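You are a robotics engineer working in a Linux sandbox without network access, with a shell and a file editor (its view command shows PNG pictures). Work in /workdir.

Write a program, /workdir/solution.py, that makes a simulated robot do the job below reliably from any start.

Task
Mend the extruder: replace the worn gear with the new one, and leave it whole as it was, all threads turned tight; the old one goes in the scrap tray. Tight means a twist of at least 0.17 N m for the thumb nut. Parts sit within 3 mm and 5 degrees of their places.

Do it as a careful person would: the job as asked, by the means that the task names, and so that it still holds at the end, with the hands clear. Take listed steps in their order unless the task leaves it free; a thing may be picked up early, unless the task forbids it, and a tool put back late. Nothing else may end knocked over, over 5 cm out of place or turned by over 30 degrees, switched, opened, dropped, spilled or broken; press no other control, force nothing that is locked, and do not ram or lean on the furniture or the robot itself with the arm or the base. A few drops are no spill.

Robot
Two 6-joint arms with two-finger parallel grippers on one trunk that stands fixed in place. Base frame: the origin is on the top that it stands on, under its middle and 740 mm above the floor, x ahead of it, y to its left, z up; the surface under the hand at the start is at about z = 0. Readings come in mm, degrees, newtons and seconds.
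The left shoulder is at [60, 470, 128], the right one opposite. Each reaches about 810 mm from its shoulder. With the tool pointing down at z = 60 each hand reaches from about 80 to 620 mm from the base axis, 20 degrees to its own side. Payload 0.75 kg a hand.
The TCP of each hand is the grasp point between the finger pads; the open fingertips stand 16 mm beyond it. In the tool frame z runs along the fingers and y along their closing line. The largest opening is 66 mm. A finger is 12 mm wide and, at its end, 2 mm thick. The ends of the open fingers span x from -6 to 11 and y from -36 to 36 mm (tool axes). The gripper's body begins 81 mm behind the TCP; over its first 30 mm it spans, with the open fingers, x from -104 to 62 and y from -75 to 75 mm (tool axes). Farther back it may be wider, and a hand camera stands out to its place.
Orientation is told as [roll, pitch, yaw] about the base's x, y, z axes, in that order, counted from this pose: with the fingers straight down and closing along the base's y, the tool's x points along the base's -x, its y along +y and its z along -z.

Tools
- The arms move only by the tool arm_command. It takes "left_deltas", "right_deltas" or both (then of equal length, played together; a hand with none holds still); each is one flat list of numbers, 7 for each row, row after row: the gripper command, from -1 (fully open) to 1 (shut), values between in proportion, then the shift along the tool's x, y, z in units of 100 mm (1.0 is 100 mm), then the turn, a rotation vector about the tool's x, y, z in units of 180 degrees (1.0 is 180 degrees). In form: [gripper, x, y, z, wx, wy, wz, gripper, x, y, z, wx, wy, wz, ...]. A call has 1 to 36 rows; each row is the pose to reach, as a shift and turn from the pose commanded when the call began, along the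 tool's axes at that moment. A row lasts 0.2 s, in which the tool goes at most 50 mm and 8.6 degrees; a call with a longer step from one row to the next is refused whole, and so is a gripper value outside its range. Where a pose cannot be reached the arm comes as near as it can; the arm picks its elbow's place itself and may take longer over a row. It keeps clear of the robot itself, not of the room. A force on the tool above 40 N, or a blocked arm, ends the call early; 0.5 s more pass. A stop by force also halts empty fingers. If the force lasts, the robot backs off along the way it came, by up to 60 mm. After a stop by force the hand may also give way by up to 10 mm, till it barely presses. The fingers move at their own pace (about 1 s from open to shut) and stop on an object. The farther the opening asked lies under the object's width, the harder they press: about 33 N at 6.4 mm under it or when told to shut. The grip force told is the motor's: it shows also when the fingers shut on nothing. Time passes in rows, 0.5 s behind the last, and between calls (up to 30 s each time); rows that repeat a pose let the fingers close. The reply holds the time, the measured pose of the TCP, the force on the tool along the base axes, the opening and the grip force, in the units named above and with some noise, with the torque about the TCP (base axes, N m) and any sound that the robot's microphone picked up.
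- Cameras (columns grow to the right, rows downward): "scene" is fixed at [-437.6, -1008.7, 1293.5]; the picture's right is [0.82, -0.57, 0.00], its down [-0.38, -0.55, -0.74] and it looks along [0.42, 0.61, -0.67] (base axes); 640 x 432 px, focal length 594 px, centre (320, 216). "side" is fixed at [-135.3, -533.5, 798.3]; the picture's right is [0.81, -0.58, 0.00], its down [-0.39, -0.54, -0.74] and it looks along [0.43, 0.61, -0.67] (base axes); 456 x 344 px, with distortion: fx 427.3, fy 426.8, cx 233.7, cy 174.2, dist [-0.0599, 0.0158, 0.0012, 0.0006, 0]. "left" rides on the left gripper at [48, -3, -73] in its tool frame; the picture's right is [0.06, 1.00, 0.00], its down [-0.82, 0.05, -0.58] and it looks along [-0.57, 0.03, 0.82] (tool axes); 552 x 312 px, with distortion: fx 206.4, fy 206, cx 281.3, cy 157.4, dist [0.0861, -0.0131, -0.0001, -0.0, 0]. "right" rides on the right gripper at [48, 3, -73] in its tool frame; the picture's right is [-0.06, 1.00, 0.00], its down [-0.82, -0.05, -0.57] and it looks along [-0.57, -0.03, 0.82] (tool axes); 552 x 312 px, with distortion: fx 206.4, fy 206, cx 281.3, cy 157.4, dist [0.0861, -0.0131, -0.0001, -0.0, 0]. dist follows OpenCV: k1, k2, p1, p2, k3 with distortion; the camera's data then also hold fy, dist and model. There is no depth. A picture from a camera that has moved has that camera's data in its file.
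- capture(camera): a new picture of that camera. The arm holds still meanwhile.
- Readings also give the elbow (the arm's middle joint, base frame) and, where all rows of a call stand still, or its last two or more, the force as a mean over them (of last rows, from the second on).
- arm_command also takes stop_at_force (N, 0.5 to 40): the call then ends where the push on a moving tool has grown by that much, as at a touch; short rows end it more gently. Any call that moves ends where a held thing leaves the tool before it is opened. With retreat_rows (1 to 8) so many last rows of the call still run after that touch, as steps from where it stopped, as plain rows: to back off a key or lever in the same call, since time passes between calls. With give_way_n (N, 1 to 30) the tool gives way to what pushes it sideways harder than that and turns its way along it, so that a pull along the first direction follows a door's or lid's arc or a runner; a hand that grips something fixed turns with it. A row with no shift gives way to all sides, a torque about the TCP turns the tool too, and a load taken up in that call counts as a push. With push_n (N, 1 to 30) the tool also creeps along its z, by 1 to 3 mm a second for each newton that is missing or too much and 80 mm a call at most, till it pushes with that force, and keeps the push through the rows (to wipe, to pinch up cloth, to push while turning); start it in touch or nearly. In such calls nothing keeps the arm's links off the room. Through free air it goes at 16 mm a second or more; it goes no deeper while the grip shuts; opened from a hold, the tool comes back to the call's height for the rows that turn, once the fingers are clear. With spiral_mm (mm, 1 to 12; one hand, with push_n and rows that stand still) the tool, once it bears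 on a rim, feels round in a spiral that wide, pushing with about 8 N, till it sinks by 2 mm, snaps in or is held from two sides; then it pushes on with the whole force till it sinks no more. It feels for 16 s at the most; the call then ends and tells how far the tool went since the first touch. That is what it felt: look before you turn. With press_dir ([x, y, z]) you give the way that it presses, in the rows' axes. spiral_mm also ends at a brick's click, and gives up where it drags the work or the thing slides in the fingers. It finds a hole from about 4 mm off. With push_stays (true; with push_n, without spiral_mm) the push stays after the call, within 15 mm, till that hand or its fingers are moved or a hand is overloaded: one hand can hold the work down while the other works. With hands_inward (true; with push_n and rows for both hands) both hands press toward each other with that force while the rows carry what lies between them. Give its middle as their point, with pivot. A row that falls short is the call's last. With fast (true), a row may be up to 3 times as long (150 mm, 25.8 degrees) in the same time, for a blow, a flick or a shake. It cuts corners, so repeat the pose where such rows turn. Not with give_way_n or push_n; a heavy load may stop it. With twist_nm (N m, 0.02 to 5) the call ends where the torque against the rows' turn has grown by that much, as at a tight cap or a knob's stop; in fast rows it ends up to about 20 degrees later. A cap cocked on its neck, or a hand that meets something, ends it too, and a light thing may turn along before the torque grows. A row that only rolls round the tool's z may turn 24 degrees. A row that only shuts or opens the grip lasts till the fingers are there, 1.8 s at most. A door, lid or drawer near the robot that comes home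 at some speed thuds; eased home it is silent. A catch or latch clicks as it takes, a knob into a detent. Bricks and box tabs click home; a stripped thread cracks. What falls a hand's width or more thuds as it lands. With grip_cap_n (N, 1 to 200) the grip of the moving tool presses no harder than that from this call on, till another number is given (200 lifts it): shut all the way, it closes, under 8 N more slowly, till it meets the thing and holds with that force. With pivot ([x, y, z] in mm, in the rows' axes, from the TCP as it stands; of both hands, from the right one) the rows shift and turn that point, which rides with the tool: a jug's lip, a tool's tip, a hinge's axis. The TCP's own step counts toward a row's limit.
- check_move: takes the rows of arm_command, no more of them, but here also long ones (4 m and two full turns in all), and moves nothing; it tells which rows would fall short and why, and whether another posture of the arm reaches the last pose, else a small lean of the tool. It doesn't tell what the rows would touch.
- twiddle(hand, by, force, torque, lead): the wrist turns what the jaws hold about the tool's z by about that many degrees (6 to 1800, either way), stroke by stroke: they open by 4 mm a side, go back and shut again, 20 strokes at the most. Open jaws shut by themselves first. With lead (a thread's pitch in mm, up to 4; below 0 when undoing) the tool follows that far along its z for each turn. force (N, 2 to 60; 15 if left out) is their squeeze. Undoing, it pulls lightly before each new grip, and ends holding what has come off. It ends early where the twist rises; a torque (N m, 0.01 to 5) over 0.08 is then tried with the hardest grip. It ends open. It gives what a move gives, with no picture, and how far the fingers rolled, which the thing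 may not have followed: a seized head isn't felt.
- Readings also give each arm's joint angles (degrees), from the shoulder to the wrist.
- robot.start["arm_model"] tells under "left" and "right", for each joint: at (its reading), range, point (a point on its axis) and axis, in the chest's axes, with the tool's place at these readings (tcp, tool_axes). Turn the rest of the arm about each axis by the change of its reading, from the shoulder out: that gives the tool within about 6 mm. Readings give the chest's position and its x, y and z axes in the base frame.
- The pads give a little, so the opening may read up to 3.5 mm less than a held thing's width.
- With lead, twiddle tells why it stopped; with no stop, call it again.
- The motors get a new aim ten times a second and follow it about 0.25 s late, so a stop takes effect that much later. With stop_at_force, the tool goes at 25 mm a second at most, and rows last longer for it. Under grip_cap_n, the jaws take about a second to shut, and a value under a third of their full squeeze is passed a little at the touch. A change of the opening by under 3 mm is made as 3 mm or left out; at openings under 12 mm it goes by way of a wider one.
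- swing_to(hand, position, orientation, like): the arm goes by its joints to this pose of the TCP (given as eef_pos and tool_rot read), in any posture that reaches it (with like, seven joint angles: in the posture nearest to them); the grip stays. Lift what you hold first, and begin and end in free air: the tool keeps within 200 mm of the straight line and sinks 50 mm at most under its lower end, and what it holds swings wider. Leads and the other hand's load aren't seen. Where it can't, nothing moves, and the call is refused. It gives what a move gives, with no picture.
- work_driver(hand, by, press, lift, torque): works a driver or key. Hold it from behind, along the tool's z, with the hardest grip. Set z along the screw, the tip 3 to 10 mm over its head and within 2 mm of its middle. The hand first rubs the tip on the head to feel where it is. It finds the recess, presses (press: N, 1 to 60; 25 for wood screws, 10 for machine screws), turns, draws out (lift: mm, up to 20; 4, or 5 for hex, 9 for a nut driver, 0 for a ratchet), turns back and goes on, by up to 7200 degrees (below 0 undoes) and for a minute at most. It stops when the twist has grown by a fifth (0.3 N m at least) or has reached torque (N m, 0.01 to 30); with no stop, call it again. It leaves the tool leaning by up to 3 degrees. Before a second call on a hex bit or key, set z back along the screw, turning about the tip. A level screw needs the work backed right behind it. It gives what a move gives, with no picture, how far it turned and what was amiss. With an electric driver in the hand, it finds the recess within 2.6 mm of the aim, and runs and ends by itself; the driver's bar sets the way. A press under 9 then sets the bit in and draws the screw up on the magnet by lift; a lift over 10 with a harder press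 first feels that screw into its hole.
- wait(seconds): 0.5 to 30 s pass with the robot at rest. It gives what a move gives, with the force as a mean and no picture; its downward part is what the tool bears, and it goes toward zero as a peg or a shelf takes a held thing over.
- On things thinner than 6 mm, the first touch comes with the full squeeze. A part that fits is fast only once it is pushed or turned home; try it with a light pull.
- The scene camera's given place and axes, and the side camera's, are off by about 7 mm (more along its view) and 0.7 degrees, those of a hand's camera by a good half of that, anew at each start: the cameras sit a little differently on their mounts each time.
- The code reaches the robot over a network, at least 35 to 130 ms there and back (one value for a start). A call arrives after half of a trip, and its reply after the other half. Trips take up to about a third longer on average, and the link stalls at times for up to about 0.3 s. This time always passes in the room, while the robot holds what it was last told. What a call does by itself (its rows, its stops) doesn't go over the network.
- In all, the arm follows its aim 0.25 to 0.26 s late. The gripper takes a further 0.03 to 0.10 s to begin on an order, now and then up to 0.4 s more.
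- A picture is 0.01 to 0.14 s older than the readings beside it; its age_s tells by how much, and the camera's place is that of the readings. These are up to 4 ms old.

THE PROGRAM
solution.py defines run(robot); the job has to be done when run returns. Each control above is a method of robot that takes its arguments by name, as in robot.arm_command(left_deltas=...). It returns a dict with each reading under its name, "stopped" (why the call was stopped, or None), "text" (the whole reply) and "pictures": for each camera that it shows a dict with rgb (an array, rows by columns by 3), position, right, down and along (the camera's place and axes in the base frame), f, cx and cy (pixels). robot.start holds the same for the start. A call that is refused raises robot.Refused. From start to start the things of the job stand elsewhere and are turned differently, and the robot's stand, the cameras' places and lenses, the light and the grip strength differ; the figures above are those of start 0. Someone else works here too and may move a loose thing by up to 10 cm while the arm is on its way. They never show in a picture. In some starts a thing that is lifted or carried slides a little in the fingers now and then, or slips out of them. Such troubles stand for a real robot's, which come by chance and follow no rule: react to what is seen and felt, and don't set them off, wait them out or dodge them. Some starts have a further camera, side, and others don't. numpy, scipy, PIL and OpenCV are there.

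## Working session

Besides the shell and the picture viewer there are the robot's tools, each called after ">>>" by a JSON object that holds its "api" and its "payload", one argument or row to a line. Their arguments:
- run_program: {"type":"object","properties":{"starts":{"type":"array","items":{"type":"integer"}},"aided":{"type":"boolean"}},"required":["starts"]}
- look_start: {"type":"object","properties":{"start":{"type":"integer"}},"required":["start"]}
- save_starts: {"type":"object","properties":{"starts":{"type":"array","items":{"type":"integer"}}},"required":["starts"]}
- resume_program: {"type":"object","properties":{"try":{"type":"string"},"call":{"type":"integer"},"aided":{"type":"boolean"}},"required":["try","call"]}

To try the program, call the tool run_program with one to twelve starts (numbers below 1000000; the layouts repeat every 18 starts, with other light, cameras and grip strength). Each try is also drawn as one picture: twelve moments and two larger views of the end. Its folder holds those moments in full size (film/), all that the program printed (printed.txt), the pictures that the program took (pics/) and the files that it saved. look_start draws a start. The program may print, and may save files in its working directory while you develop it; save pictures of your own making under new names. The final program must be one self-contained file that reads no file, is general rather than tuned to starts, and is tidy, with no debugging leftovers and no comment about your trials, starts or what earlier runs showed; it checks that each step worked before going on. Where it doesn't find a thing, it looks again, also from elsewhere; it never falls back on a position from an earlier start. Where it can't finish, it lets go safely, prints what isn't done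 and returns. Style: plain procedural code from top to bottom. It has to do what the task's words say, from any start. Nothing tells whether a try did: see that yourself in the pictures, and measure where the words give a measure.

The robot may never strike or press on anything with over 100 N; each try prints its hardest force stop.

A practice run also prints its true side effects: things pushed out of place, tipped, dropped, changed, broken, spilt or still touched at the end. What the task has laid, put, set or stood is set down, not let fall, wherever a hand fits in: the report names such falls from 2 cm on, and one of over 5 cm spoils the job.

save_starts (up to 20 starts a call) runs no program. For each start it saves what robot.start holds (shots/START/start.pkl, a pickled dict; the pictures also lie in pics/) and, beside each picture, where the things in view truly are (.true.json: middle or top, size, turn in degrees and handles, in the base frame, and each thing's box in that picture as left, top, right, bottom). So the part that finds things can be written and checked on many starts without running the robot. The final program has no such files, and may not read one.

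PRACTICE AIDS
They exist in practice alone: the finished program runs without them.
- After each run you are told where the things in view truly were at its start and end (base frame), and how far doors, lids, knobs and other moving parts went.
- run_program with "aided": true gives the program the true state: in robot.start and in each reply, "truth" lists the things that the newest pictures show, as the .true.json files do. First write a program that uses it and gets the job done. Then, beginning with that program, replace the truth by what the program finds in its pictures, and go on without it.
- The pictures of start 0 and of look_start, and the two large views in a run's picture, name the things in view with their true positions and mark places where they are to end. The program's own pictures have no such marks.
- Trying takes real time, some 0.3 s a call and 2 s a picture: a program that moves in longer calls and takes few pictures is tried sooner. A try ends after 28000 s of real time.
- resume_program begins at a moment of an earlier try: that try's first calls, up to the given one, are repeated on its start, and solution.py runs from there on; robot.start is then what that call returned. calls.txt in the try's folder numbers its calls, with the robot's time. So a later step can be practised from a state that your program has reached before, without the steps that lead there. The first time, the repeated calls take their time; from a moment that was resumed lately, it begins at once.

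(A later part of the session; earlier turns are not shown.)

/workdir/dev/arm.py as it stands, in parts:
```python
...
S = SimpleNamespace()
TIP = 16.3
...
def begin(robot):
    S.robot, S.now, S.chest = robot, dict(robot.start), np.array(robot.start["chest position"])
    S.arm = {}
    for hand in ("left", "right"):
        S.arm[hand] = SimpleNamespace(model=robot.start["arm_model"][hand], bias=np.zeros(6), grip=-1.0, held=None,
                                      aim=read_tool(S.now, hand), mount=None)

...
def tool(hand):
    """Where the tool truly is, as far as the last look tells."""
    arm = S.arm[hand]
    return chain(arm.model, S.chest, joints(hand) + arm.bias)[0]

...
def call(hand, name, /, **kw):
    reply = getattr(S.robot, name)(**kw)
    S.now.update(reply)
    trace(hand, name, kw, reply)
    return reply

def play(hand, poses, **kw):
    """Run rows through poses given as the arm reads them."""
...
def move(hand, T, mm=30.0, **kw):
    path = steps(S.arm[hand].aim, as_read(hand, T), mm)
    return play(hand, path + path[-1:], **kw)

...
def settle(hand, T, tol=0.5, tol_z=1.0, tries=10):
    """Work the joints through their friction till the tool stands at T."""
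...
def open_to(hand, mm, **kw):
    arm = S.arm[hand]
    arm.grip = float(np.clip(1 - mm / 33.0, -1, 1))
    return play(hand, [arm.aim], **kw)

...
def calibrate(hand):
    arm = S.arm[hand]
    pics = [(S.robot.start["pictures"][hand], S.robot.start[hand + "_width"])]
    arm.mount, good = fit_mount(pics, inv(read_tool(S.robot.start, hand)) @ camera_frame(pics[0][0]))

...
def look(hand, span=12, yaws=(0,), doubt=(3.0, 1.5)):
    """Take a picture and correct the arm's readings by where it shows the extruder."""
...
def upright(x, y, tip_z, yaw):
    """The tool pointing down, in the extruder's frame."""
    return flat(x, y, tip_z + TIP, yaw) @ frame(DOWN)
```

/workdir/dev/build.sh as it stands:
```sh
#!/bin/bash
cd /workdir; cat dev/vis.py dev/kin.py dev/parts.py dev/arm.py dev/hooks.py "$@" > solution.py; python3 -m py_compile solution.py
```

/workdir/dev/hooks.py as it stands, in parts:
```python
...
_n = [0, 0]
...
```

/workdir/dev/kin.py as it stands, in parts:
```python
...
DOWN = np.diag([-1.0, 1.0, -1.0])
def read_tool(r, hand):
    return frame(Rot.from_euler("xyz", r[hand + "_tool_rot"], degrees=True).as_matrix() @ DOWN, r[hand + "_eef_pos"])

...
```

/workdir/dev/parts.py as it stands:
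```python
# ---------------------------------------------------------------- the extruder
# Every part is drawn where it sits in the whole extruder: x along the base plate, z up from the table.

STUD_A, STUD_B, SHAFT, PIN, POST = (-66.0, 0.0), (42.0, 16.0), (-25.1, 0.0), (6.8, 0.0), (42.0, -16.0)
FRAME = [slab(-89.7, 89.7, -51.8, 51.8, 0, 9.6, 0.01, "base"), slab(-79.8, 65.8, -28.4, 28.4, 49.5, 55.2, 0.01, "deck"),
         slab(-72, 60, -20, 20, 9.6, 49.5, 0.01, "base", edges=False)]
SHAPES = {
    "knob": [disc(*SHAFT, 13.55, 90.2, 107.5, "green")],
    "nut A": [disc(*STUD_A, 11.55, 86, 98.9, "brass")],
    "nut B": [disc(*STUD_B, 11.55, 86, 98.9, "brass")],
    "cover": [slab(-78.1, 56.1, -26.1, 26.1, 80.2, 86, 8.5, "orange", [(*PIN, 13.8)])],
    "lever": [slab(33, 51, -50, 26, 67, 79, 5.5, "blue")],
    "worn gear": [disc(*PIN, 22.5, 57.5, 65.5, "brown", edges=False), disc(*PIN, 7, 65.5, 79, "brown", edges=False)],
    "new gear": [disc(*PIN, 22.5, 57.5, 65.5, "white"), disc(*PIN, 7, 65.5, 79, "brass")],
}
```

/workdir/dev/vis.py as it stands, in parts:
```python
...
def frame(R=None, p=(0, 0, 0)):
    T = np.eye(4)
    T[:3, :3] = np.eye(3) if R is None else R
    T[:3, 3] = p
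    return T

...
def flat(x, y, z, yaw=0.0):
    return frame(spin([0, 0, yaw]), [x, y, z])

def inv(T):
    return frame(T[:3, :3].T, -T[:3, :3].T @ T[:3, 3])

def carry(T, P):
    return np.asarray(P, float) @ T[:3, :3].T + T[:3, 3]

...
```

View /workdir/pics/m.png

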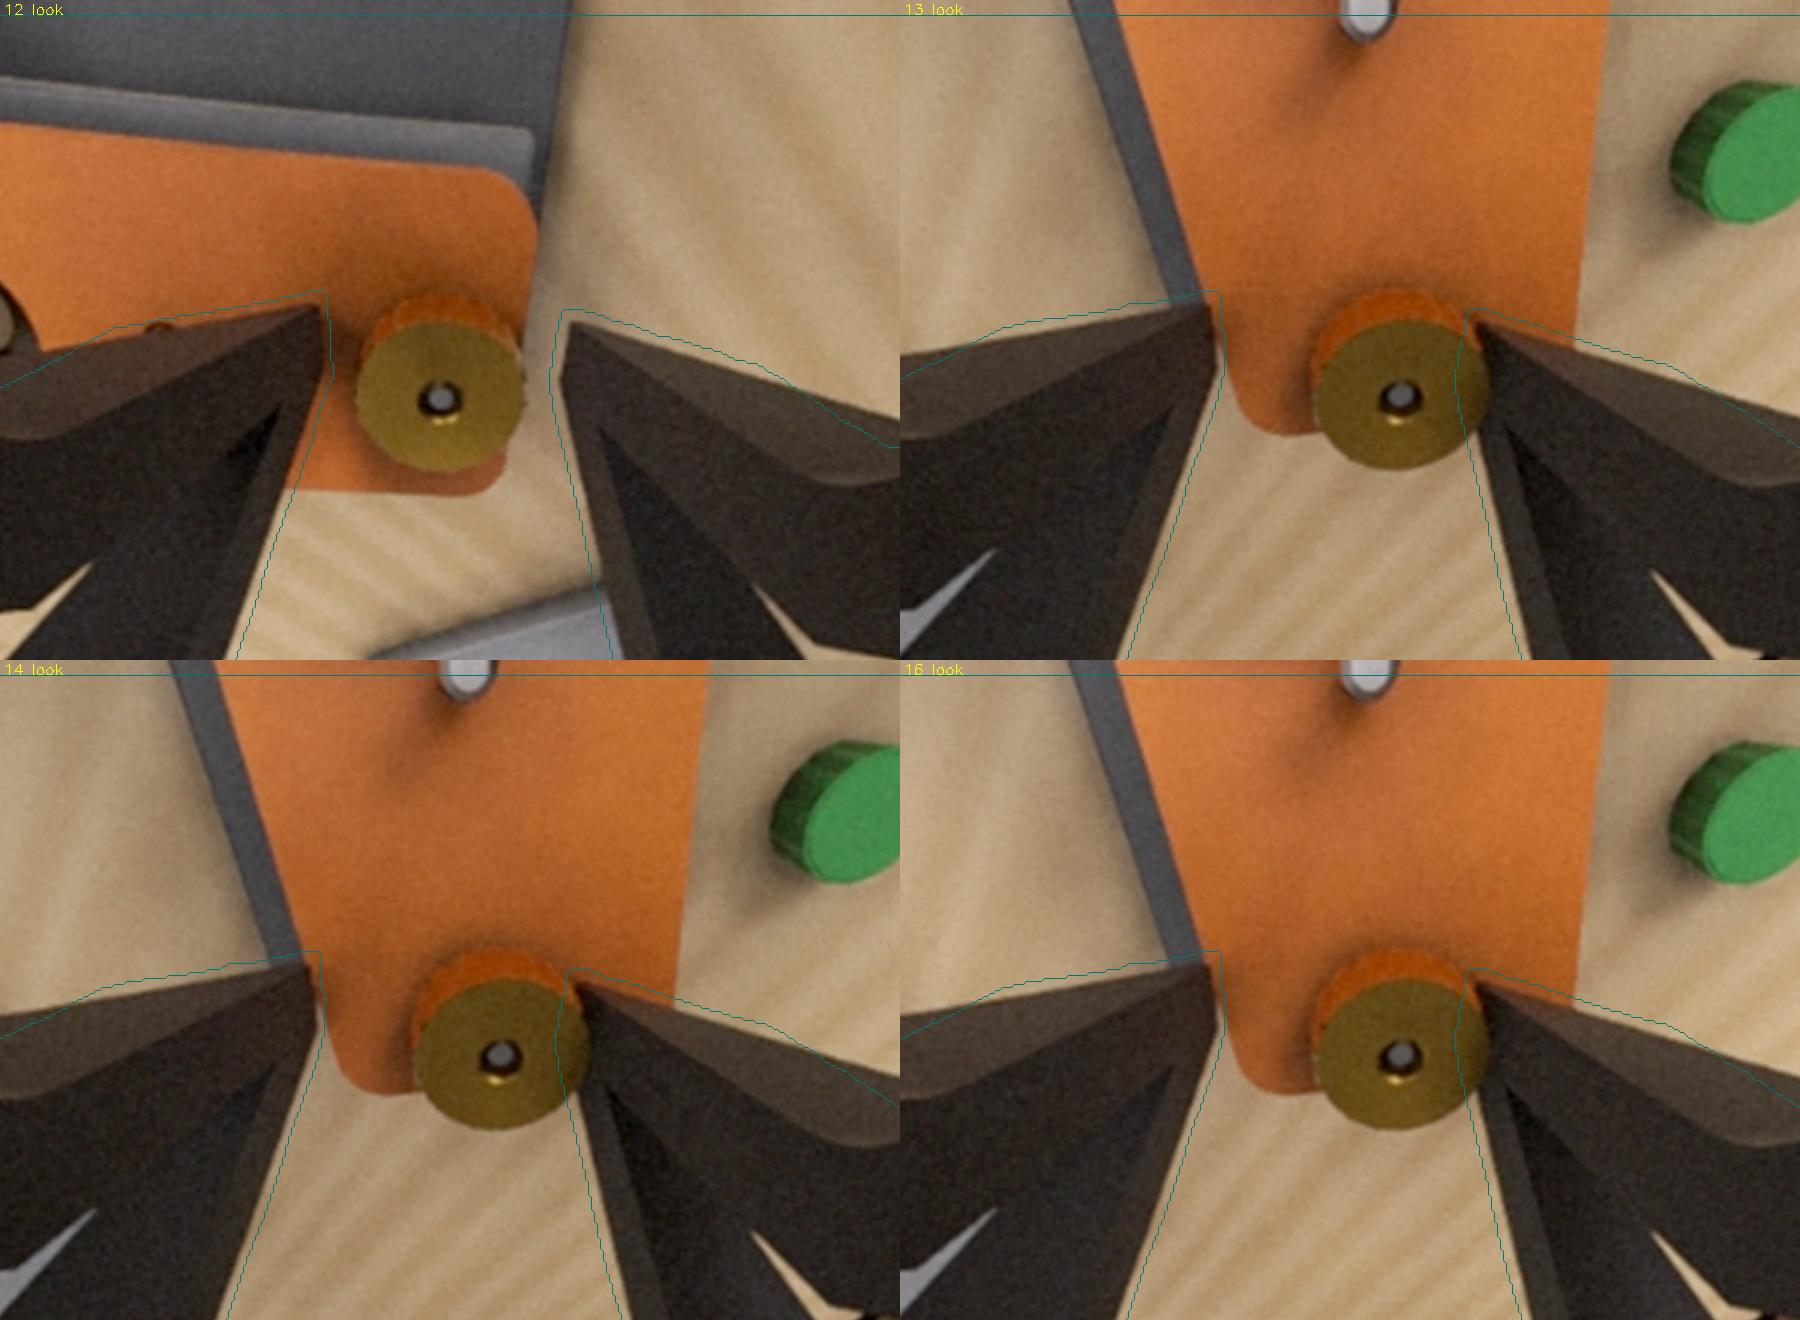

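View /workdir/runs/010_start0/film.png

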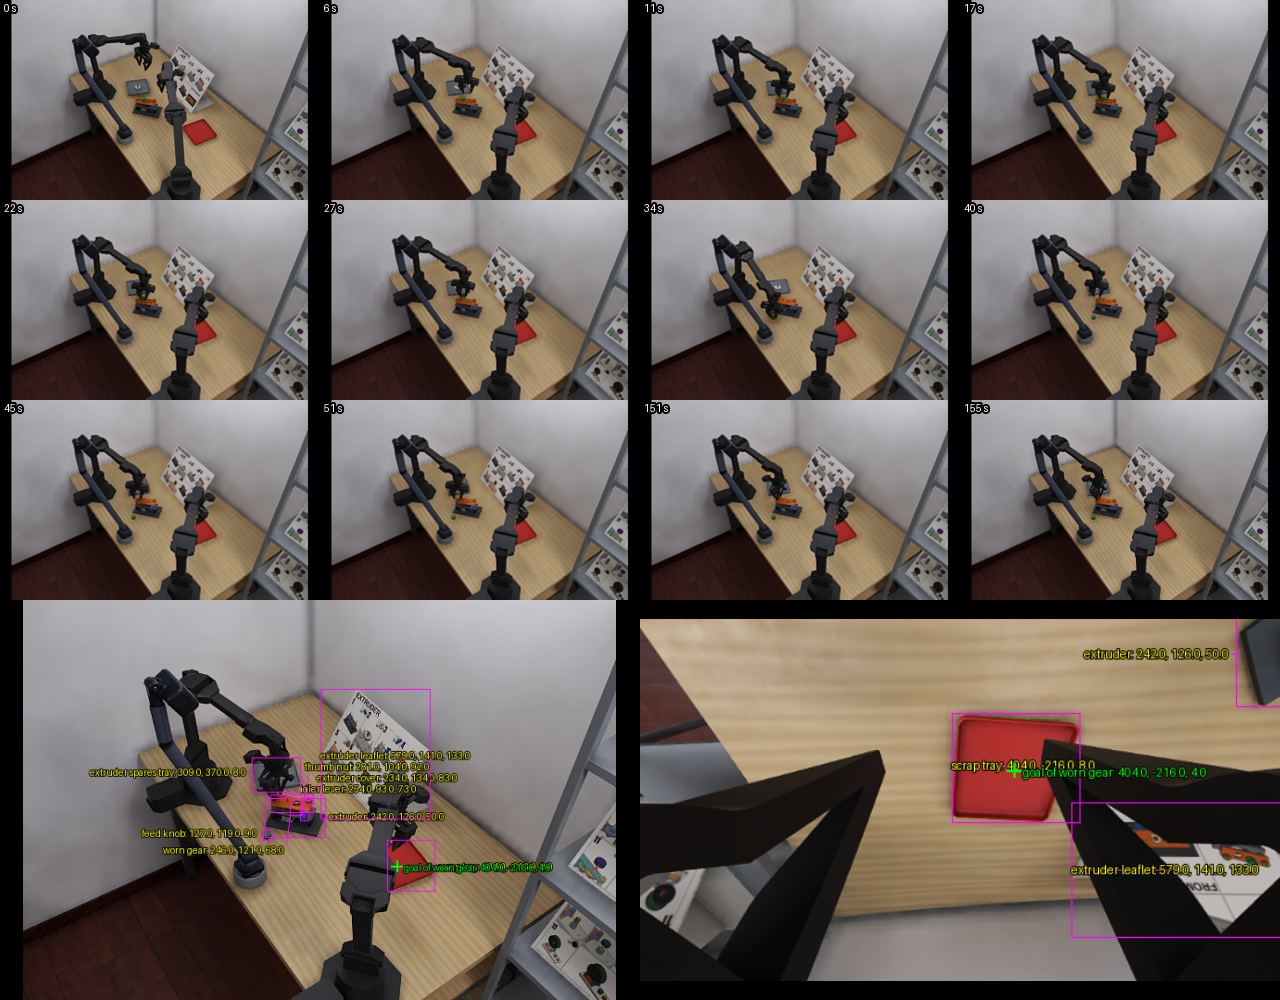

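```bash
cd /workdir && cat > dev/x2.py <<'EOF'
def servo(hand, T, n=2):
    for _ in range(n):
        move(hand, S.place @ T); look(hand)
    settle(hand, S.place @ T); look(hand)
def roll(hand, by, rise=0.0, **kw):
    A = S.arm[hand].aim; n = int(abs(by) / 22) + 1
    path = [A @ flat(0, 0, -rise * k / n, by * k / n) for k in range(1, n + 1)]
    arm = S.arm[hand]; rows = []
    for k in range(1, n + 1):
        rows += [arm.grip, 0, 0, -rise * k / n / 100, 0, 0, by * k / n / 180]
    r = call(hand, 'arm_command', **{hand + '_deltas': rows}, **kw)
    arm.aim = read_tool(S.now, hand) if r['stopped'] else path[-1]
    print('   joints', r[hand + '_joint angles'], 'M', r[hand + '_moment'])
    return r
def truth(hand, names):
    r = S.robot.capture(camera=hand); _n[0] += 1
    print('   truth', [(t['name'], t['centre'], t['yaw'], t['tilt']) for t in r['truth'] if t['name'] in names])
def run(robot):
    begin(robot); h = 'left'; calibrate(h)
    ex = [t for t in robot.start['truth'] if t['name'] == 'extruder'][0]
    S.place = flat(*ex['centre'][:2], 0, ex['yaw']); S.fitted = ['knob', 'nut A', 'nut B', 'cover', 'lever', 'worn gear']
    move('right', flat(280, -280, 250) @ frame(DOWN))
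    move(h, S.place @ upright(0, 0, 150, 90)); look(h, 45, (-6, -3, 0, 3, 6), (10, 4))
    open_to(h, 42)
    servo(h, upright(*SHAFT, 115, 90), 1)
    move(h, S.place @ upright(*SHAFT, 96, 90), 6); settle(h, S.place @ upright(*SHAFT, 94, 90)); look(h)
    open_to(h, 0); look(h)
    move(h, S.place @ upright(*SHAFT, 125, 90), 3)
    S.fitted.remove('knob'); S.arm[h].held = 'knob'; S.arm[h].hold = inv(upright(*SHAFT, 94, 90)); look(h)
    P = (-70, -95)
    move(h, S.place @ upright(*P, 125, 90)); move(h, S.place @ upright(*P, 25, 90))
    move(h, S.place @ upright(*P, -8, 90), 3, stop_at_force=4)
    open_to(h, 42); S.arm[h].held = None
    move(h, S.place @ upright(*P, 125, 90)); open_to(h, 36)
    servo(h, upright(*STUD_A, 108, 90), 1)
    move(h, S.place @ upright(*STUD_A, 93, 90), 6); settle(h, S.place @ upright(*STUD_A, 91, 90)); look(h)
    roll(h, 180); look(h)
    for i in range(8):
        open_to(h, 0)
        roll(h, -180); look(h); truth(h, ('thumb nut', 'extruder'))
        if i % 2:
            A = S.arm[h].aim
            play(h, [A @ flat(0, 0, -k) for k in (2, 4, 6, 8, 8)]); look(h); truth(h, ('thumb nut', 'extruder'))
            if carry(inv(S.place), tool(h)[:3, 3])[2] - TIP > 96.5: break
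            play(h, [A] * 3)
        open_to(h, 34)
        roll(h, 180); look(h)
EOF
dev/build.sh dev/x2.py && echo ok
```

```text
ok
```

>>> {"api": "run_program", "payload": {
  "starts": [0],
  "aided": true
}}

```text
start 0: the program ran to its end; ended at 118 s after 108 calls; force stops 0; side effects: none; picture: runs/011_start0/film.png
truly, at the start (base frame, mm): extruder middle [242.0, 126.0, 50.0], turned -50.0 degrees; new gear middle [309.0, 370.0, 15.0], turned -112.0 degrees; idler lever middle [254.0, 93.0, 73.0], turned -50.0 degrees; extruder cover middle [235.0, 135.0, 83.0], turned -50.0 degrees; thumb nut middle [200.0, 177.0, 93.0], turned -50.0 degrees; thumb nut middle [281.0, 104.0, 92.0], turned -50.0 degrees; feed knob middle [226.0, 146.0, 99.0], turned -50.0 degrees; worn gear middle [246.0, 121.0, 68.0], turned -50.0 degrees; extruder tray top [404.0, -216.0, 4.0], turned -99.0 degrees; scrap tray middle [404.0, -216.0, 8.0], turned -99.0 degrees; extruder spares tray middle [309.0, 370.0, 8.0], turned -112.0 degrees; extruder leaflet middle [579.0, 141.0, 133.0], turned -95.0 degrees
truly, at the end (base frame, mm): extruder middle [239.0, 131.0, 50.0], turned -51.0 degrees; new gear middle [309.0, 370.0, 15.0], turned -112.0 degrees; idler lever middle [251.0, 97.0, 73.0], turned -51.0 degrees; extruder cover middle [232.0, 139.0, 83.0], turned -51.0 degrees; thumb nut middle [197.0, 182.0, 96.0], turned -59.0 degrees; thumb nut middle [278.0, 108.0, 92.0], turned -51.0 degrees; feed knob middle [127.0, 118.0, 9.0], turned -50.0 degrees; worn gear middle [243.0, 126.0, 68.0], turned -51.0 degrees; extruder tray top [404.0, -216.0, 4.0], turned -99.0 degrees; extruder spares tray middle [309.0, 370.0, 8.0], turned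 -112.0 degrees; scrap tray middle [404.0, -216.0, 8.0], turned -99.0 degrees; extruder leaflet middle [579.0, 141.0, 133.0], turned -95.0 degrees
 nut', [279.0, 107.0, 92.0], -51.0, 0)]
#84 l arm_ tip [-66.9   1.   89.1] F [-0.6, 4.3, -15.8] Mz -0.04 w 22.8 31.9   
  v24 look [(0.53, 141)] [-0.  -0.8 -1.1 -0.2 -0.4  0.2]
   truth [('extruder', [240.0, 130.0, 50.0], -51.0, 0), ('thumb nut', [198.0, 181.0, 96.0], -55.0, 0), ('thumb nut', [279.0, 107.0, 93.0], -51.0, 0)]
#87 l arm_ tip [-66.6   0.4  86.9] F [0.0, 2.7, 0.7] Mz -0.05 w 22.8 33.0   
#88 l arm_ tip [-65.   -0.3  87.1] F [-0.1, 0.6, -0.2] Mz -0.03 w 33.7 0.0   
#89 l arm_ tip [-64.5  -0.5  87.5] F [-0.4, 1.4, 0.2] Mz 0.02 w 33.7 0.0   
   joints [64.3, -1.5, 0.0, 116.3, 0.4, 65.4, -77.2] M [0.14, 0.11, 0.02]
  v25 look [(0.46, 145)] [ 0.9 -0.4  0.6 -0.4  1.6  0. ]
#91 l arm_ tip [-65.7  -0.9  87.9] F [-1.1, 2.6, 3.5] Mz 0.03 w 22.8 32.7   
#92 l arm_ tip [-65.8   0.2  87.8] F [-3.5, 5.1, 6.3] Mz -0.03 w 22.7 32.5   
   joints [64.3, -1.5, 0.0, 116.4, 0.3, 65.9, 102.2] M [-0.36, -0.01, -0.03]
  v26 look [(0.52, 137)] [-0.2  0.3  0.2  0.7 -1.3 -0.3]
   truth [('extruder', [240.0, 130.0, 50.0], -51.0, 0), ('thumb nut', [198.0, 181.0, 95.0], 123.0, 0), ('thumb nut', [278.0, 108.0, 92.0], -51.0, 0)]
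#95 l arm_ tip [-63.9  -0.1  87.8] F [-0.7, 0.9, 0.8] Mz -0.03 w 33.7 0.0   
#96 l arm_ tip [-63.7  -0.4  87.9] F [-0.3, 1.6, 1.6] Mz 0.0 w 33.7 0.2   
   joints [64.3, -1.5, 0.0, 116.3, 0.4, 65.3, -77.3] M [0.3, 0.15, 0.0]
  v27 look [(0.5, 156)] [ 0.3  0.2 -0.1 -0.7  1.3  0.4]
#98 l arm_ tip [-66.2  -0.8  87.4] F [-2.5, 1.4, 5.1] Mz -0.02 w 22.7 33.3   
#99 l arm_ tip [-65.9   0.7  87.1] F [-1.2, 3.5, 2.1] Mz -0.1 w 22.5 32.8   
   joints [64.3, -1.5, 0.0, 116.5, 0.3, 65.7, 101.8] M [-0.33, -0.29, -0.1]
  v28 look [(0.62, 117)] [-0.3  0.1  0.3  0.5 -1.2 -0.2]
   truth [('extruder', [240.0, 130.0, 50.0], -51.0, 0), ('thumb nut', [198.0, 181.0, 96.0], -59.0, 0), ('thumb nut', [278.0, 107.0, 92.0], -51.0, 0)]
#102 l arm_ tip [-67.    0.9  88.2] F [-0.4, 2.1, -16.2] Mz -0.05 w 22.5 33.0   
  v29 look [(0.52, 141)] [ 0.3 -0.7 -0.8 -0.1 -0.4 -0. ]
   truth [('extruder', [239.0, 131.0, 51.0], -51.0, 0), ('thumb nut', [198.0, 182.0, 97.0], -59.0, 0), ('thumb nut', [278.0, 108.0, 93.0], -51.0, 0)]
#105 l arm_ tip [-66.6   0.6  86.6] F [-0.3, 1.6, 4.8] Mz -0.03 w 22.5 33.1   
#106 l arm_ tip [-64.5  -0.1  86.6] F [0.6, 1.5, 0.9] Mz -0.07 w 33.6 0.1   
#107 l arm_ tip [-63.8  -0.8  86.8] F [-0.7, 3.0, -0.1] Mz -0.01 w 33.6 0.0   
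   joints [64.3, -1.5, 0.0, 116.5, 0.5, 65.2, -77.2] M [0.02, 0.0, -0.01]
  v30 look [(0.48, 150)] [ 0.7 -0.1  0.5 -0.5  1.5  0.2]
```

```bash
cd /workdir && sed -n '/v9 look/,$p' runs/011_start0/printed.txt | cut -c1-250
```

```text
  v9 look [(0.58, 154)] [-0.1  0.1  0.   0.  -0.1 -0. ]
#35 l arm_ tip [-66.6  -0.5  89.2] F [-0.3, 2.3, 0.2] Mz 0.02 w 35.8 0.2   
   joints [64.5, -1.5, 0.0, 116.1, 0.2, 65.2, -76.5] M [-0.32, -0.07, 0.02]
  v10 look [(0.56, 172)] [ 0.5  0.3  0.  -0.7  1.4  0.1]
#37 l arm_ tip [-66.2  -0.6  89.2] F [1.0, -2.7, 3.2] Mz -0.04 w 22.8 33.3   
#38 l arm_ tip [-66.3   0.3  89.5] F [0.7, 0.1, 4.6] Mz -0.04 w 22.8 33.1   
   joints [64.4, -1.5, 0.0, 116.1, 0.3, 65.1, 102.4] M [-0.3, -0.14, -0.04]
  v11 look [(0.58, 125)] [-0.1 -0.5  0.1  0.6 -1.2 -0.2]
   truth [('extruder', [242.0, 126.0, 50.0], -50.0, 0), ('thumb nut', [200.0, 177.0, 93.0], 129.0, 0), ('thumb nut', [281.0, 104.0, 92.0], -50.0, 0)]
#41 l arm_ tip [-65.9   0.3  89.7] F [1.7, -2.5, 0.8] Mz 0.02 w 33.7 0.1   
#42 l arm_ tip [-66.4   0.1  89.1] F [0.9, -1.1, 1.1] Mz -0.07 w 33.7 0.1   
   joints [64.4, -1.4, 0.0, 116.1, 0.3, 65.2, -77.3] M [-0.17, -0.18, -0.07]
  v12 look [(0.53, 157)] [ 0.2  0.3 -0.5 -0.6  1.1  0.3]
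#44 l arm_ tip [-66.1  -0.1  88.7] F [-0.4, 1.4, -0.2] Mz 0.01 w 22.8 33.1   
#45 l arm_ tip [-66.1   0.1  88.8] F [2.4, -5.1, 2.7] Mz -0.06 w 22.8 33.0   
   joints [64.4, -1.5, 0.0, 116.1, 0.3, 65.1, 101.9] M [0.02, -0.02, -0.06]
  v13 look [(0.53, 141)] [-0.4 -0.4  0.4  0.7 -1.4 -0.1]
   truth [('extruder', [241.0, 127.0, 50.0], -50.0, 0), ('thumb nut', [199.0, 177.0, 93.0], -51.0, 0), ('thumb nut', [281.0, 104.0, 92.0], -50.0, 0)]
#48 l arm_ tip [-68.7   1.   89.3] F [-1.0, 3.5, -13.9] Mz 0.04 w 23.0 33.5   
  v14 look [(0.52, 142)] [ 0.8 -2.5  0.  -0.  -0.1  0.4]
   truth [('extruder', [240.0, 129.0, 50.0], -51.0, 0), ('thumb nut', [199.0, 180.0, 93.0], -51.0, 0), ('thumb nut', [279.0, 106.0, 92.0], -51.0, 0)]
#51 l arm_ tip [-66.3   0.   89.2] F [-0.8, 4.3, 5.3] Mz -0.02 w 23.0 32.5   
#52 l arm_ tip [-66.3   0.   89.2] F [1.9, -3.7, 0.8] Mz 0.04 w 33.9 0.0   
#53 l arm_ tip [-64.9  -1.3  89.1] F [-1.1, 2.1, 1.5] Mz -0.02 w 33.9 0.0   
   joints [64.4, -1.5, 0.0, 116.1, 0.4, 65.5, -76.9] M [0.37, 0.15, -0.02]
  v15 look [(0.44, 136)] [ 0.6 -0.1 -0.1 -0.5  1.5 -0. ]
#55 l arm_ tip [-66.4  -1.5  88.6] F [-0.6, 0.4, 5.6] Mz 0.01 w 22.8 33.5   
#56 l arm_ tip [-66.2   1.5  88.4] F [-0.5, 2.9, 6.0] Mz -0.03 w 22.8 33.1   
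   joints [64.2, -1.5, 0.0, 116.3, 0.1, 65.7, 102.4] M [-0.4, -0.05, -0.03]
  v16 look [(0.62, 120)] [ 0.1 -0.1  0.2 -0.   0.2 -0.1]
   truth [('extruder', [240.0, 129.0, 50.0], -51.0, 0), ('thumb nut', [199.0, 180.0, 94.0], 128.0, 0), ('thumb nut', [279.0, 106.0, 92.0], -51.0, 0)]
#59 l arm_ tip [-66.2   1.5  88.6] F [2.6, -3.7, 2.1] Mz 0.02 w 33.7 0.1   
#60 l arm_ tip [-65.4  -0.3  88.7] F [0.0, 1.9, 0.9] Mz -0.02 w 33.7 0.0   
   joints [64.3, -1.5, 0.0, 116.3, 0.4, 65.4, -77.2] M [0.31, 0.11, -0.02]
  v17 look [(0.46, 141)] [ 0.3 -0.1 -0.5 -0.5  1.3  0.1]
#62 l arm_ tip [-65.9  -0.9  88. ] F [-1.5, 1.4, 4.7] Mz -0.01 w 22.8 33.0   
#63 l arm_ tip [-65.7   0.2  88. ] F [-2.4, 6.9, 7.0] Mz -0.05 w 22.8 33.5   
   joints [64.4, -1.5, 0.0, 116.3, 0.1, 65.6, 102.2] M [-0.3, -0.26, -0.05]
  v18 look [(0.5, 135)] [-0.5  0.2  0.4  0.6 -1.4  0. ]
   truth [('extruder', [240.0, 129.0, 50.0], -51.0, 0), ('thumb nut', [199.0, 180.0, 94.0], -52.0, 0), ('thumb nut', [279.0, 106.0, 92.0], -51.0, 0)]
#66 l arm_ tip [-66.4   0.6  88.8] F [-2.5, 3.3, -15.0] Mz -0.07 w 22.8 33.3   
  v19 look [(0.52, 140)] [-0.  -0.3 -0.4 -0.1 -0.  -0. ]
   truth [('extruder', [240.0, 129.0, 50.0], -51.0, 0), ('thumb nut', [199.0, 180.0, 95.0], -52.0, 0), ('thumb nut', [279.0, 107.0, 92.0], -51.0, 0)]
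#69 l arm_ tip [-66.4   0.4  88. ] F [2.3, -1.6, 7.5] Mz -0.11 w 22.8 33.2   
#70 l arm_ tip [-66.6   0.2  88. ] F [2.0, -4.2, 1.6] Mz 0.02 w 33.7 0.1   
#71 l arm_ tip [-65.1  -1.4  88. ] F [0.0, 1.1, 1.6] Mz 0.01 w 33.7 0.1   
   joints [64.5, -1.5, 0.0, 116.4, 0.4, 65.2, -77.1] M [0.36, 0.09, 0.01]
  v20 look [(0.44, 136)] [ 0.6 -0.3  0.  -0.4  1.3  0.1]
#73 l arm_ tip [-66.4  -1.7  87.3] F [-4.7, 7.8, 0.5] Mz 0.01 w 22.8 33.3   
#74 l arm_ tip [-66.5   1.6  87.7] F [-0.5, 5.6, 4.2] Mz -0.08 w 22.8 32.6   
   joints [64.2, -1.5, 0.0, 116.4, 0.2, 65.6, 101.9] M [-0.38, -0.27, -0.08]
  v21 look [(0.51, 127)] [ 0.  -0.3  0.3 -0.   0.   0. ]
   truth [('extruder', [240.0, 129.0, 50.0], -51.0, 0), ('thumb nut', [199.0, 181.0, 95.0], 127.0, 0), ('thumb nut', [279.0, 107.0, 92.0], -51.0, 0)]
#77 l arm_ tip [-66.4   1.4  88. ] F [1.1, -4.0, 1.0] Mz 0.0 w 33.7 0.1   
#78 l arm_ tip [-64.8  -0.8  88. ] F [-0.3, 3.5, 0.1] Mz 0.02 w 33.7 0.1   
   joints [64.4, -1.5, 0.0, 116.4, 0.2, 65.2, -76.9] M [0.08, 0.07, 0.02]
  v22 look [(0.48, 147)] [ 0.6  0.3 -0.3 -0.5  1.4  0. ]
#80 l arm_ tip [-66.1  -0.7  87.6] F [-2.3, 6.1, 2.7] Mz 0.02 w 22.8 33.1   
#81 l arm_ tip [-66.    0.6  87.5] F [0.2, 2.6, 4.5] Mz -0.07 w 22.8 33.1   
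   joints [64.3, -1.5, 0.0, 116.4, 0.2, 65.5, 102.2] M [-0.3, -0.23, -0.07]
  v23 look [(0.6, 113)] [-0.3 -0.   0.5  0.5 -1.2 -0.2]
   truth [('extruder', [240.0, 129.0, 50.0], -51.0, 0), ('thumb nut', [199.0, 181.0, 95.0], -55.0, 0), ('thumb nut', [279.0, 107.0, 92.0], -51.0, 0)]
#84 l arm_ tip [-66.9   1.   89.1] F [-0.6, 4.3, -15.8] Mz -0.04 w 22.8 31.9   
  v24 look [(0.53, 141)] [-0.  -0.8 -1.1 -0.2 -0.4  0.2]
   truth [('extruder', [240.0, 130.0, 50.0], -51.0, 0), ('thumb nut', [198.0, 181.0, 96.0], -55.0, 0), ('thumb nut', [279.0, 107.0, 93.0], -51.0, 0)]
#87 l arm_ tip [-66.6   0.4  86.9] F [0.0, 2.7, 0.7] Mz -0.05 w 22.8 33.0   
#88 l arm_ tip [-65.   -0.3  87.1] F [-0.1, 0.6, -0.2] Mz -0.03 w 33.7 0.0   
#89 l arm_ tip [-64.5  -0.5  87.5] F [-0.4, 1.4, 0.2] Mz 0.02 w 33.7 0.0   
   joints [64.3, -1.5, 0.0, 116.3, 0.4, 65.4, -77.2] M [0.14, 0.11, 0.02]
  v25 look [(0.46, 145)] [ 0.9 -0.4  0.6 -0.4  1.6  0. ]
#91 l arm_ tip [-65.7  -0.9  87.9] F [-1.1, 2.6, 3.5] Mz 0.03 w 22.8 32.7   
#92 l arm_ tip [-65.8   0.2  87.8] F [-3.5, 5.1, 6.3] Mz -0.03 w 22.7 32.5   
   joints [64.3, -1.5, 0.0, 116.4, 0.3, 65.9, 102.2] M [-0.36, -0.01, -0.03]
  v26 look [(0.52, 137)] [-0.2  0.3  0.2  0.7 -1.3 -0.3]
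   truth [('extruder', [240.0, 130.0, 50.0], -51.0, 0), ('thumb nut', [198.0, 181.0, 95.0], 123.0, 0), ('thumb nut', [278.0, 108.0, 92.0], -51.0, 0)]
#95 l arm_ tip [-63.9  -0.1  87.8] F [-0.7, 0.9, 0.8] Mz -0.03 w 33.7 0.0   
#96 l arm_ tip [-63.7  -0.4  87.9] F [-0.3, 1.6, 1.6] Mz 0.0 w 33.7 0.2   
   joints [64.3, -1.5, 0.0, 116.3, 0.4, 65.3, -77.3] M [0.3, 0.15, 0.0]
  v27 look [(0.5, 156)] [ 0.3  0.2 -0.1 -0.7  1.3  0.4]
#98 l arm_ tip [-66.2  -0.8  87.4] F [-2.5, 1.4, 5.1] Mz -0.02 w 22.7 33.3   
#99 l arm_ tip [-65.9   0.7  87.1] F [-1.2, 3.5, 2.1] Mz -0.1 w 22.5 32.8   
   joints [64.3, -1.5, 0.0, 116.5, 0.3, 65.7, 101.8] M [-0.33, -0.29, -0.1]
  v28 look [(0.62, 117)] [-0.3  0.1  0.3  0.5 -1.2 -0.2]
   truth [('extruder', [240.0, 130.0, 50.0], -51.0, 0), ('thumb nut', [198.0, 181.0, 96.0], -59.0, 0), ('thumb nut', [278.0, 107.0, 92.0], -51.0, 0)]
#102 l arm_ tip [-67.    0.9  88.2] F [-0.4, 2.1, -16.2] Mz -0.05 w 22.5 33.0   
  v29 look [(0.52, 141)] [ 0.3 -0.7 -0.8 -0.1 -0.4 -0. ]
   truth [('extruder', [239.0, 131.0, 51.0], -51.0, 0), ('thumb nut', [198.0, 182.0, 97.0], -59.0, 0), ('thumb nut', [278.0, 108.0, 93.0], -51.0, 0)]
#105 l arm_ tip [-66.6   0.6  86.6] F [-0.3, 1.6, 4.8] Mz -0.03 w 22.5 33.1   
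#106 l arm_ tip [-64.5  -0.1  86.6] F [0.6, 1.5, 0.9] Mz -0.07 w 33.6 0.1   
#107 l arm_ tip [-63.8  -0.8  86.8] F [-0.7, 3.0, -0.1] Mz -0.01 w 33.6 0.0   
   joints [64.3, -1.5, 0.0, 116.5, 0.5, 65.2, -77.2] M [0.02, 0.0, -0.01]
  v30 look [(0.48, 150)] [ 0.7 -0.1  0.5 -0.5  1.5  0.2]
```

```bash
cd /workdir
cat > dev/x2.py <<'EOF'
def servo(hand, T, n=2):
    for _ in range(n):
        move(hand, S.place @ T); look(hand)
    settle(hand, S.place @ T); look(hand)
def roll(hand, by, rise=0.0, **kw):
    A = S.arm[hand].aim; n = int(abs(by) / 22) + 1
    path = [A @ flat(0, 0, -rise * k / n, by * k / n) for k in range(1, n + 1)]
    arm = S.arm[hand]; rows = []
    for k in range(1, n + 1):
        rows += [arm.grip, 0, 0, -rise * k / n / 100, 0, 0, by * k / n / 180]
    r = call(hand, 'arm_command', **{hand + '_deltas': rows}, **kw)
    arm.aim = read_tool(S.now, hand) if r['stopped'] else path[-1]
    return r
def truth(hand, names):
    r = S.robot.capture(camera=hand); _n[0] += 1
    out = [t for t in r['truth'] if t['name'] in names]
    print('   truth', [(t['name'], t['centre'], t['yaw'], t['tilt']) for t in out])
    return out
def tipz(h):
    return carry(inv(S.place), tool(h)[:3, 3])[2] - TIP
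def take(h, name, T, opening):
    open_to(h, opening)
    servo(h, flat(0, 0, 112 - T[2, 3] + TIP) @ T, 1)
    move(h, S.place @ flat(0, 0, 2) @ T, 6); settle(h, S.place @ T); look(h)
    open_to(h, 0); look(h)
def lift(h, name, T):
    move(h, S.place @ flat(0, 0, 12) @ T, 2); look(h)
    move(h, S.place @ flat(0, 0, 55) @ T, 4)
    S.fitted.remove(name); S.arm[h].held = name; S.arm[h].hold = inv(T); look(h)
def park(h, P, yaw, low, opening):
    move(h, S.place @ upright(*P, 140, yaw)); move(h, S.place @ upright(*P, low + 20, yaw))
    move(h, S.place @ upright(*P, low - 12, yaw), 3, stop_at_force=4); look(h)
    open_to(h, opening); S.arm[h].held = None
    move(h, S.place @ upright(*P, 40, yaw), 8); look(h)
    move(h, S.place @ upright(*P, 80, yaw)); look(h)
    move(h, S.place @ upright(*P, 135, yaw))
def tour(h):
    for x, y, z, yaw in ((0, 0, 125, 90), (-40, 10, 110, 90), (30, 10, 110, 90), (30, 25, 108, 90), (20, 0, 110, 30), (30, 0, 110, 0), (-30, 0, 110, 0), (0, -15, 110, -70), (0, 0, 125, 30), (0, 0, 130, 90)):
        move(h, S.place @ upright(x, y, z, yaw)); look(h)
def undo(h, name, stud):
    open_to(h, 36)
    servo(h, upright(*stud, 110, 90), 1)
    move(h, S.place @ upright(*stud, 93, 90), 6); settle(h, S.place @ upright(*stud, 91, 90)); look(h)
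    roll(h, 200); zs = []
    for i in range(26):
        open_to(h, 0)
        roll(h, -240, 0.5)
        t = min(truth(h, ('thumb nut',)), key=lambda t: np.linalg.norm(carry(inv(S.place), t['centre'])[:2] - stud)); zs.append(t['centre'][2])
        if len(zs) > 4 and zs[-1] == zs[-5] or i == 25: break
        open_to(h, 36)
        if i % 3 == 0: look(h)
        roll(h, 240, float(np.clip(zs[-1] - 1.5 - tipz(h), -1, 1)))
    look(h); roll(h, 40)
    T = upright(*stud, tipz(h), 90)
    lift(h, name, T)
def run(robot):
    begin(robot); h = 'left'; calibrate(h)
    ex = [t for t in robot.start['truth'] if t['name'] == 'extruder'][0]
    S.place = flat(*ex['centre'][:2], 0, ex['yaw']); S.fitted = ['knob', 'nut A', 'nut B', 'cover', 'lever', 'worn gear']
    move('right', flat(280, -280, 250) @ frame(DOWN))
    move(h, S.place @ upright(0, 0, 150, 90)); look(h, 45, (-6, -3, 0, 3, 6), (10, 4))
    T = upright(*SHAFT, 94, 90); take(h, 'knob', T, 42); lift(h, 'knob', T); park(h, (-70, -95), 90, 4, 42)
    undo(h, 'nut A', STUD_A); park(h, (-20, -95), 90, 4, 36)
    undo(h, 'nut B', STUD_B); park(h, (30, -95), 90, 4, 36)
    tour(h)
    T = upright(-10, 0, 77, 0); take(h, 'cover', T, 64); lift(h, 'cover', T); park(h, (-10, 105), 0, 0, 64)
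    tour(h)
EOF
dev/build.sh dev/x2.py && echo ok
```

```text
ok
```

>>> {"api": "run_program", "payload": {
  "starts": [0],
  "aided": true
}}

```text
start 0: the program ran to its end; ended at 465 s after 340 calls; force stops 0; side effects: none; picture: runs/012_start0/film.png
truly, at the start (base frame, mm): extruder middle [242.0, 126.0, 50.0], turned -50.0 degrees; new gear middle [309.0, 370.0, 15.0], turned -112.0 degrees; idler lever middle [254.0, 93.0, 73.0], turned -50.0 degrees; extruder cover middle [235.0, 135.0, 83.0], turned -50.0 degrees; thumb nut middle [200.0, 177.0, 93.0], turned -50.0 degrees; thumb nut middle [281.0, 104.0, 92.0], turned -50.0 degrees; feed knob middle [226.0, 146.0, 99.0], turned -50.0 degrees; worn gear middle [246.0, 121.0, 68.0], turned -50.0 degrees; extruder tray top [404.0, -216.0, 4.0], turned -99.0 degrees; scrap tray middle [404.0, -216.0, 8.0], turned -99.0 degrees; extruder spares tray middle [309.0, 370.0, 8.0], turned -112.0 degrees; extruder leaflet middle [579.0, 141.0, 133.0], turned -95.0 degrees
truly, at the end (base frame, mm): extruder middle [248.0, 109.0, 50.0], turned -55.0 degrees; new gear middle [309.0, 370.0, 15.0], turned -112.0 degrees; idler lever middle [257.0, 75.0, 73.0], turned -55.0 degrees; extruder cover middle [242.0, 119.0, 83.0], turned -55.0 degrees; thumb nut middle [210.0, 162.0, 97.0], turned 20.0 degrees; thumb nut middle [285.0, 84.0, 97.0], turned -171.0 degrees; feed knob middle [127.0, 118.0, 9.0], turned -50.0 degrees; worn gear middle [252.0, 103.0, 68.0], turned -54.0 degrees; extruder tray top [404.0, -216.0, 4.0], turned -99.0 degrees; scrap tray middle [404.0, -216.0, 8.0], turned -99.0 degrees; extruder spares tray middle [309.0, 370.0, 8.0], turned -112.0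 degrees; extruder leaflet middle [579.0, 141.0, 133.0], turned -95.0 degrees
2.4   0.8 124.4] F [0.8, -1.5, -7.0] Mz 0.02 w 0.0 18.0   
  v55 look [(0.0, 0)] [-0.  0.  0. -0. -0.  0.]
#311 l arm_ tip [ -9.4 104.6 133.4] F [6.2, -5.9, -1.6] Mz -0.01 w 0.0 17.3   
#312 l arm_ tip [ -6.1 103.9  22.7] F [0.8, -1.0, 5.1] Mz 0.0 w 0.0 17.4   
#313 l arm_ tip [ -8.9 104.   -0. ] F [-4.5, 4.3, -1.6] Mz 0.01 w 0.0 17.9 {'stop_at_force': 4} stopped in row 10 (left hand): the force on the tool changed by as much as was asked; the commanded pose now lies on the row's line, as far along as the tool got ["stopped in row 10 (left hand): the force on the tool changed by as much as was asked; the commanded pose now lies on the row's line, as far along as the tool got"]
  v56 look [(0.0, 0)] [-0.8 -0.7  0.6 -0.1  0.2  0.1]
#315 l arm_ tip [ -8.2 103.5   0.6] F [0.6, -1.4, 1.2] Mz 0.04 w 64.0 0.0   
#316 l arm_ tip [-14.5 105.5  32.2] F [0.1, -0.5, -7.3] Mz 0.03 w 64.0 0.1   
  v57 look [(0.14, 11)] [-0.3  1.7 -2.1  1.7  0.4  0.6]
#318 l arm_ tip [-13.4 105.4  70.5] F [0.3, 0.4, -6.6] Mz 0.03 w 64.0 0.1   
  v58 look [(0.12, 11)] [-0.7  1.9 -1.5  2.   0.4  0.3]
#320 l arm_ tip [-13.3 105.4 124.9] F [0.9, -1.6, -6.3] Mz 0.04 w 64.0 0.0   
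#321 l arm_ tip [ -2.2   0.4 126.7] F [-3.3, 9.3, -3.0] Mz 0.03 w 64.0 0.0   
  v59 look [(0.05, 10)] [ 0.3  2.  -0.5  2.3  0.4 -0.1]
#323 l arm_ tip [-39.9   8.3 108. ] F [5.1, -10.2, 0.0] Mz 0.07 w 64.0 0.0   
  v60 look [(0.06, 12)] [-1.1 -1.9  1.1 -0.7  0.6 -0.3]
#325 l arm_ tip [ 27.7  11.  111.9] F [-5.4, 8.4, -2.4] Mz 0.03 w 64.0 0.0   
  v61 look [(0.08, 12)] [ 3.6  2.3  1.9  0.8 -0.9 -0.3]
#327 l arm_ tip [ 30.1  25.  111.9] F [1.3, -3.0, 2.8] Mz 0.04 w 64.0 0.1   
  v62 look [(0.05, 9)] [ 1.6  2.   1.5  1.7 -1.8  0.7]
#329 l arm_ tip [ 20.2   1.8 104.6] F [3.9, -7.8, -2.2] Mz 0.08 w 64.0 0.0   
  v63 look [(0.04, 8)] [-2.2 -3.3  0.7 -0.8  0.5 -0. ]
#331 l arm_ tip [ 27.1  -0.1 111.1] F [-4.4, 8.5, -2.0] Mz -0.01 w 64.0 0.0   
  v64 look [(0.04, 6)] [-3.6  0.6 -0.5 -0.4  1.5  0.1]
#333 l arm_ tip [-29.6   0.5 105.6] F [5.1, -10.2, 0.6] Mz -0.03 w 64.0 0.0   
  v65 look [(0.09, 22)] [-1.5  3.7 -4.3  2.2  0.8 -0.2]
#335 l arm_ tip [ -2.6 -13.5 110.8] F [-3.6, 7.9, -2.8] Mz 0.02 w 64.0 0.0   
  v66 look [(0.03, 8)] [ 3.  -4.4  1.9 -1.3 -0.6 -0.5]
#337 l arm_ tip [ -3.   -0.5 118.6] F [-0.2, -0.7, -5.5] Mz -0.02 w 64.0 0.0   
  v67 look [(0.04, 7)] [-0.2 -2.8  1.6 -0.9  0.2 -0.5]
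#339 l arm_ tip [ -2.7  -0.  124.2] F [-0.5, 1.2, -5.7] Mz -0.02 w 64.0 0.1   
  v68 look [(0.04, 6)] [-2.2  1.2 -0.7  0.8  1.  -0.1]
```

```bash
cd /workdir && grep -E "truth|heard|stopped" runs/012_start0/printed.txt | cut -c1-170
```

```text
#21 l arm_ tip [-25.2   0.7  98.6] F [2.4, -4.5, -8.0] Mz 0.01 w 26.7 32.3   ['heard: pop']
#27 l arm_ tip [-67.2 -94.    3.7] F [-0.1, -1.6, 0.0] Mz 0.01 w 26.7 33.7 {'stop_at_force': 4} stopped in row 10 (left hand): the force on the tool changed by as much as
   truth [('thumb nut', [199.0, 178.0, 93.0], -172.0, 0), ('thumb nut', [280.0, 104.0, 92.0], -51.0, 0)]
   truth [('thumb nut', [199.0, 178.0, 94.0], 66.0, 0), ('thumb nut', [280.0, 105.0, 92.0], -51.0, 0)]
   truth [('thumb nut', [199.0, 179.0, 94.0], -55.0, 0), ('thumb nut', [280.0, 105.0, 92.0], -51.0, 0)]
   truth [('thumb nut', [199.0, 179.0, 95.0], -175.0, 0), ('thumb nut', [279.0, 105.0, 92.0], -51.0, 0)]
   truth [('thumb nut', [199.0, 179.0, 95.0], 64.0, 0), ('thumb nut', [279.0, 105.0, 92.0], -51.0, 0)]
   truth [('thumb nut', [199.0, 179.0, 96.0], -55.0, 0), ('thumb nut', [279.0, 105.0, 92.0], -51.0, 0)]
   truth [('thumb nut', [199.0, 179.0, 96.0], -175.0, 0), ('thumb nut', [279.0, 105.0, 92.0], -51.0, 0)]
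   truth [('thumb nut', [199.0, 179.0, 97.0], 64.0, 0), ('thumb nut', [279.0, 106.0, 92.0], -51.0, 0)]
   truth [('thumb nut', [199.0, 179.0, 97.0], -56.0, 0), ('thumb nut', [279.0, 106.0, 92.0], -51.0, 0)]
   truth [('thumb nut', [199.0, 179.0, 98.0], -176.0, 2), ('thumb nut', [279.0, 106.0, 92.0], -51.0, 0)]
   truth [('thumb nut', [199.0, 179.0, 98.0], 64.0, 2), ('thumb nut', [279.0, 106.0, 92.0], -51.0, 0)]
   truth [('thumb nut', [199.0, 179.0, 98.0], -56.0, 2), ('thumb nut', [279.0, 106.0, 92.0], -51.0, 0)]
   truth [('thumb nut', [199.0, 179.0, 98.0], -176.0, 2), ('thumb nut', [279.0, 106.0, 92.0], -51.0, 0)]
   truth [('thumb nut', [199.0, 179.0, 98.0], 64.0, 2), ('thumb nut', [279.0, 106.0, 92.0], -51.0, 0)]
#129 l arm_ tip [-39.7 -59.9 143.4] F [-0.8, 1.9, -2.0] Mz -0.06 w 0.0 23.7  stopped in row 3 (left hand): the held thing left the tool; the commanded pose is now the mea
   truth [('thumb nut', [178.0, 177.0, 97.0], 30.0, 0), ('thumb nut', [267.0, 113.0, 92.0], 6.0, 0)]
   truth [('thumb nut', [178.0, 177.0, 97.0], 30.0, 0), ('thumb nut', [267.0, 113.0, 93.0], 150.0, 0)]
   truth [('thumb nut', [178.0, 177.0, 97.0], 30.0, 0), ('thumb nut', [267.0, 113.0, 93.0], -71.0, 0)]
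   truth [('thumb nut', [178.0, 177.0, 97.0], 30.0, 0), ('thumb nut', [267.0, 114.0, 93.0], 57.0, 0)]
   truth [('thumb nut', [177.0, 178.0, 97.0], 31.0, 0), ('thumb nut', [267.0, 116.0, 94.0], -153.0, 0)]
   truth [('thumb nut', [177.0, 178.0, 97.0], 31.0, 0), ('thumb nut', [267.0, 116.0, 94.0], 29.0, 0)]
   truth [('thumb nut', [177.0, 178.0, 97.0], 31.0, 0), ('thumb nut', [267.0, 116.0, 94.0], -151.0, 0)]
   truth [('thumb nut', [177.0, 178.0, 97.0], 31.0, 0), ('thumb nut', [267.0, 116.0, 95.0], 26.0, 0)]
   truth [('thumb nut', [177.0, 178.0, 97.0], 31.0, 0), ('thumb nut', [267.0, 116.0, 95.0], -154.0, 0)]
   truth [('thumb nut', [177.0, 178.0, 97.0], 31.0, 0), ('thumb nut', [267.0, 116.0, 96.0], 17.0, 0)]
   truth [('thumb nut', [177.0, 178.0, 97.0], 31.0, 0), ('thumb nut', [267.0, 116.0, 96.0], 177.0, 0)]
   truth [('thumb nut', [177.0, 178.0, 97.0], 31.0, 0), ('thumb nut', [267.0, 116.0, 96.0], -12.0, 0)]
   truth [('thumb nut', [177.0, 178.0, 97.0], 31.0, 0), ('thumb nut', [267.0, 117.0, 97.0], 148.0, 0)]
   truth [('thumb nut', [177.0, 178.0, 97.0], 31.0, 0), ('thumb nut', [267.0, 117.0, 97.0], -10.0, 0)]
   truth [('thumb nut', [177.0, 178.0, 97.0], 31.0, 0), ('thumb nut', [267.0, 117.0, 97.0], -168.0, 0)]
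   truth [('thumb nut', [195.0, 170.0, 97.0], 31.0, 0), ('thumb nut', [285.0, 109.0, 97.0], 178.0, 0)]
   truth [('thumb nut', [210.0, 162.0, 97.0], 20.0, 0), ('thumb nut', [285.0, 84.0, 97.0], -171.0, 0)]
#255 l arm_ tip [ 32.2 -95.6  -0.7] F [-1.0, 3.0, -0.3] Mz 0.06 w 0.0 26.2 {'stop_at_force': 4} stopped in row 12 (left hand): the force on the tool changed by as much as
#313 l arm_ tip [ -8.9 104.   -0. ] F [-4.5, 4.3, -1.6] Mz 0.01 w 0.0 17.9 {'stop_at_force': 4} stopped in row 10 (left hand): the force on the tool changed by as much as
```

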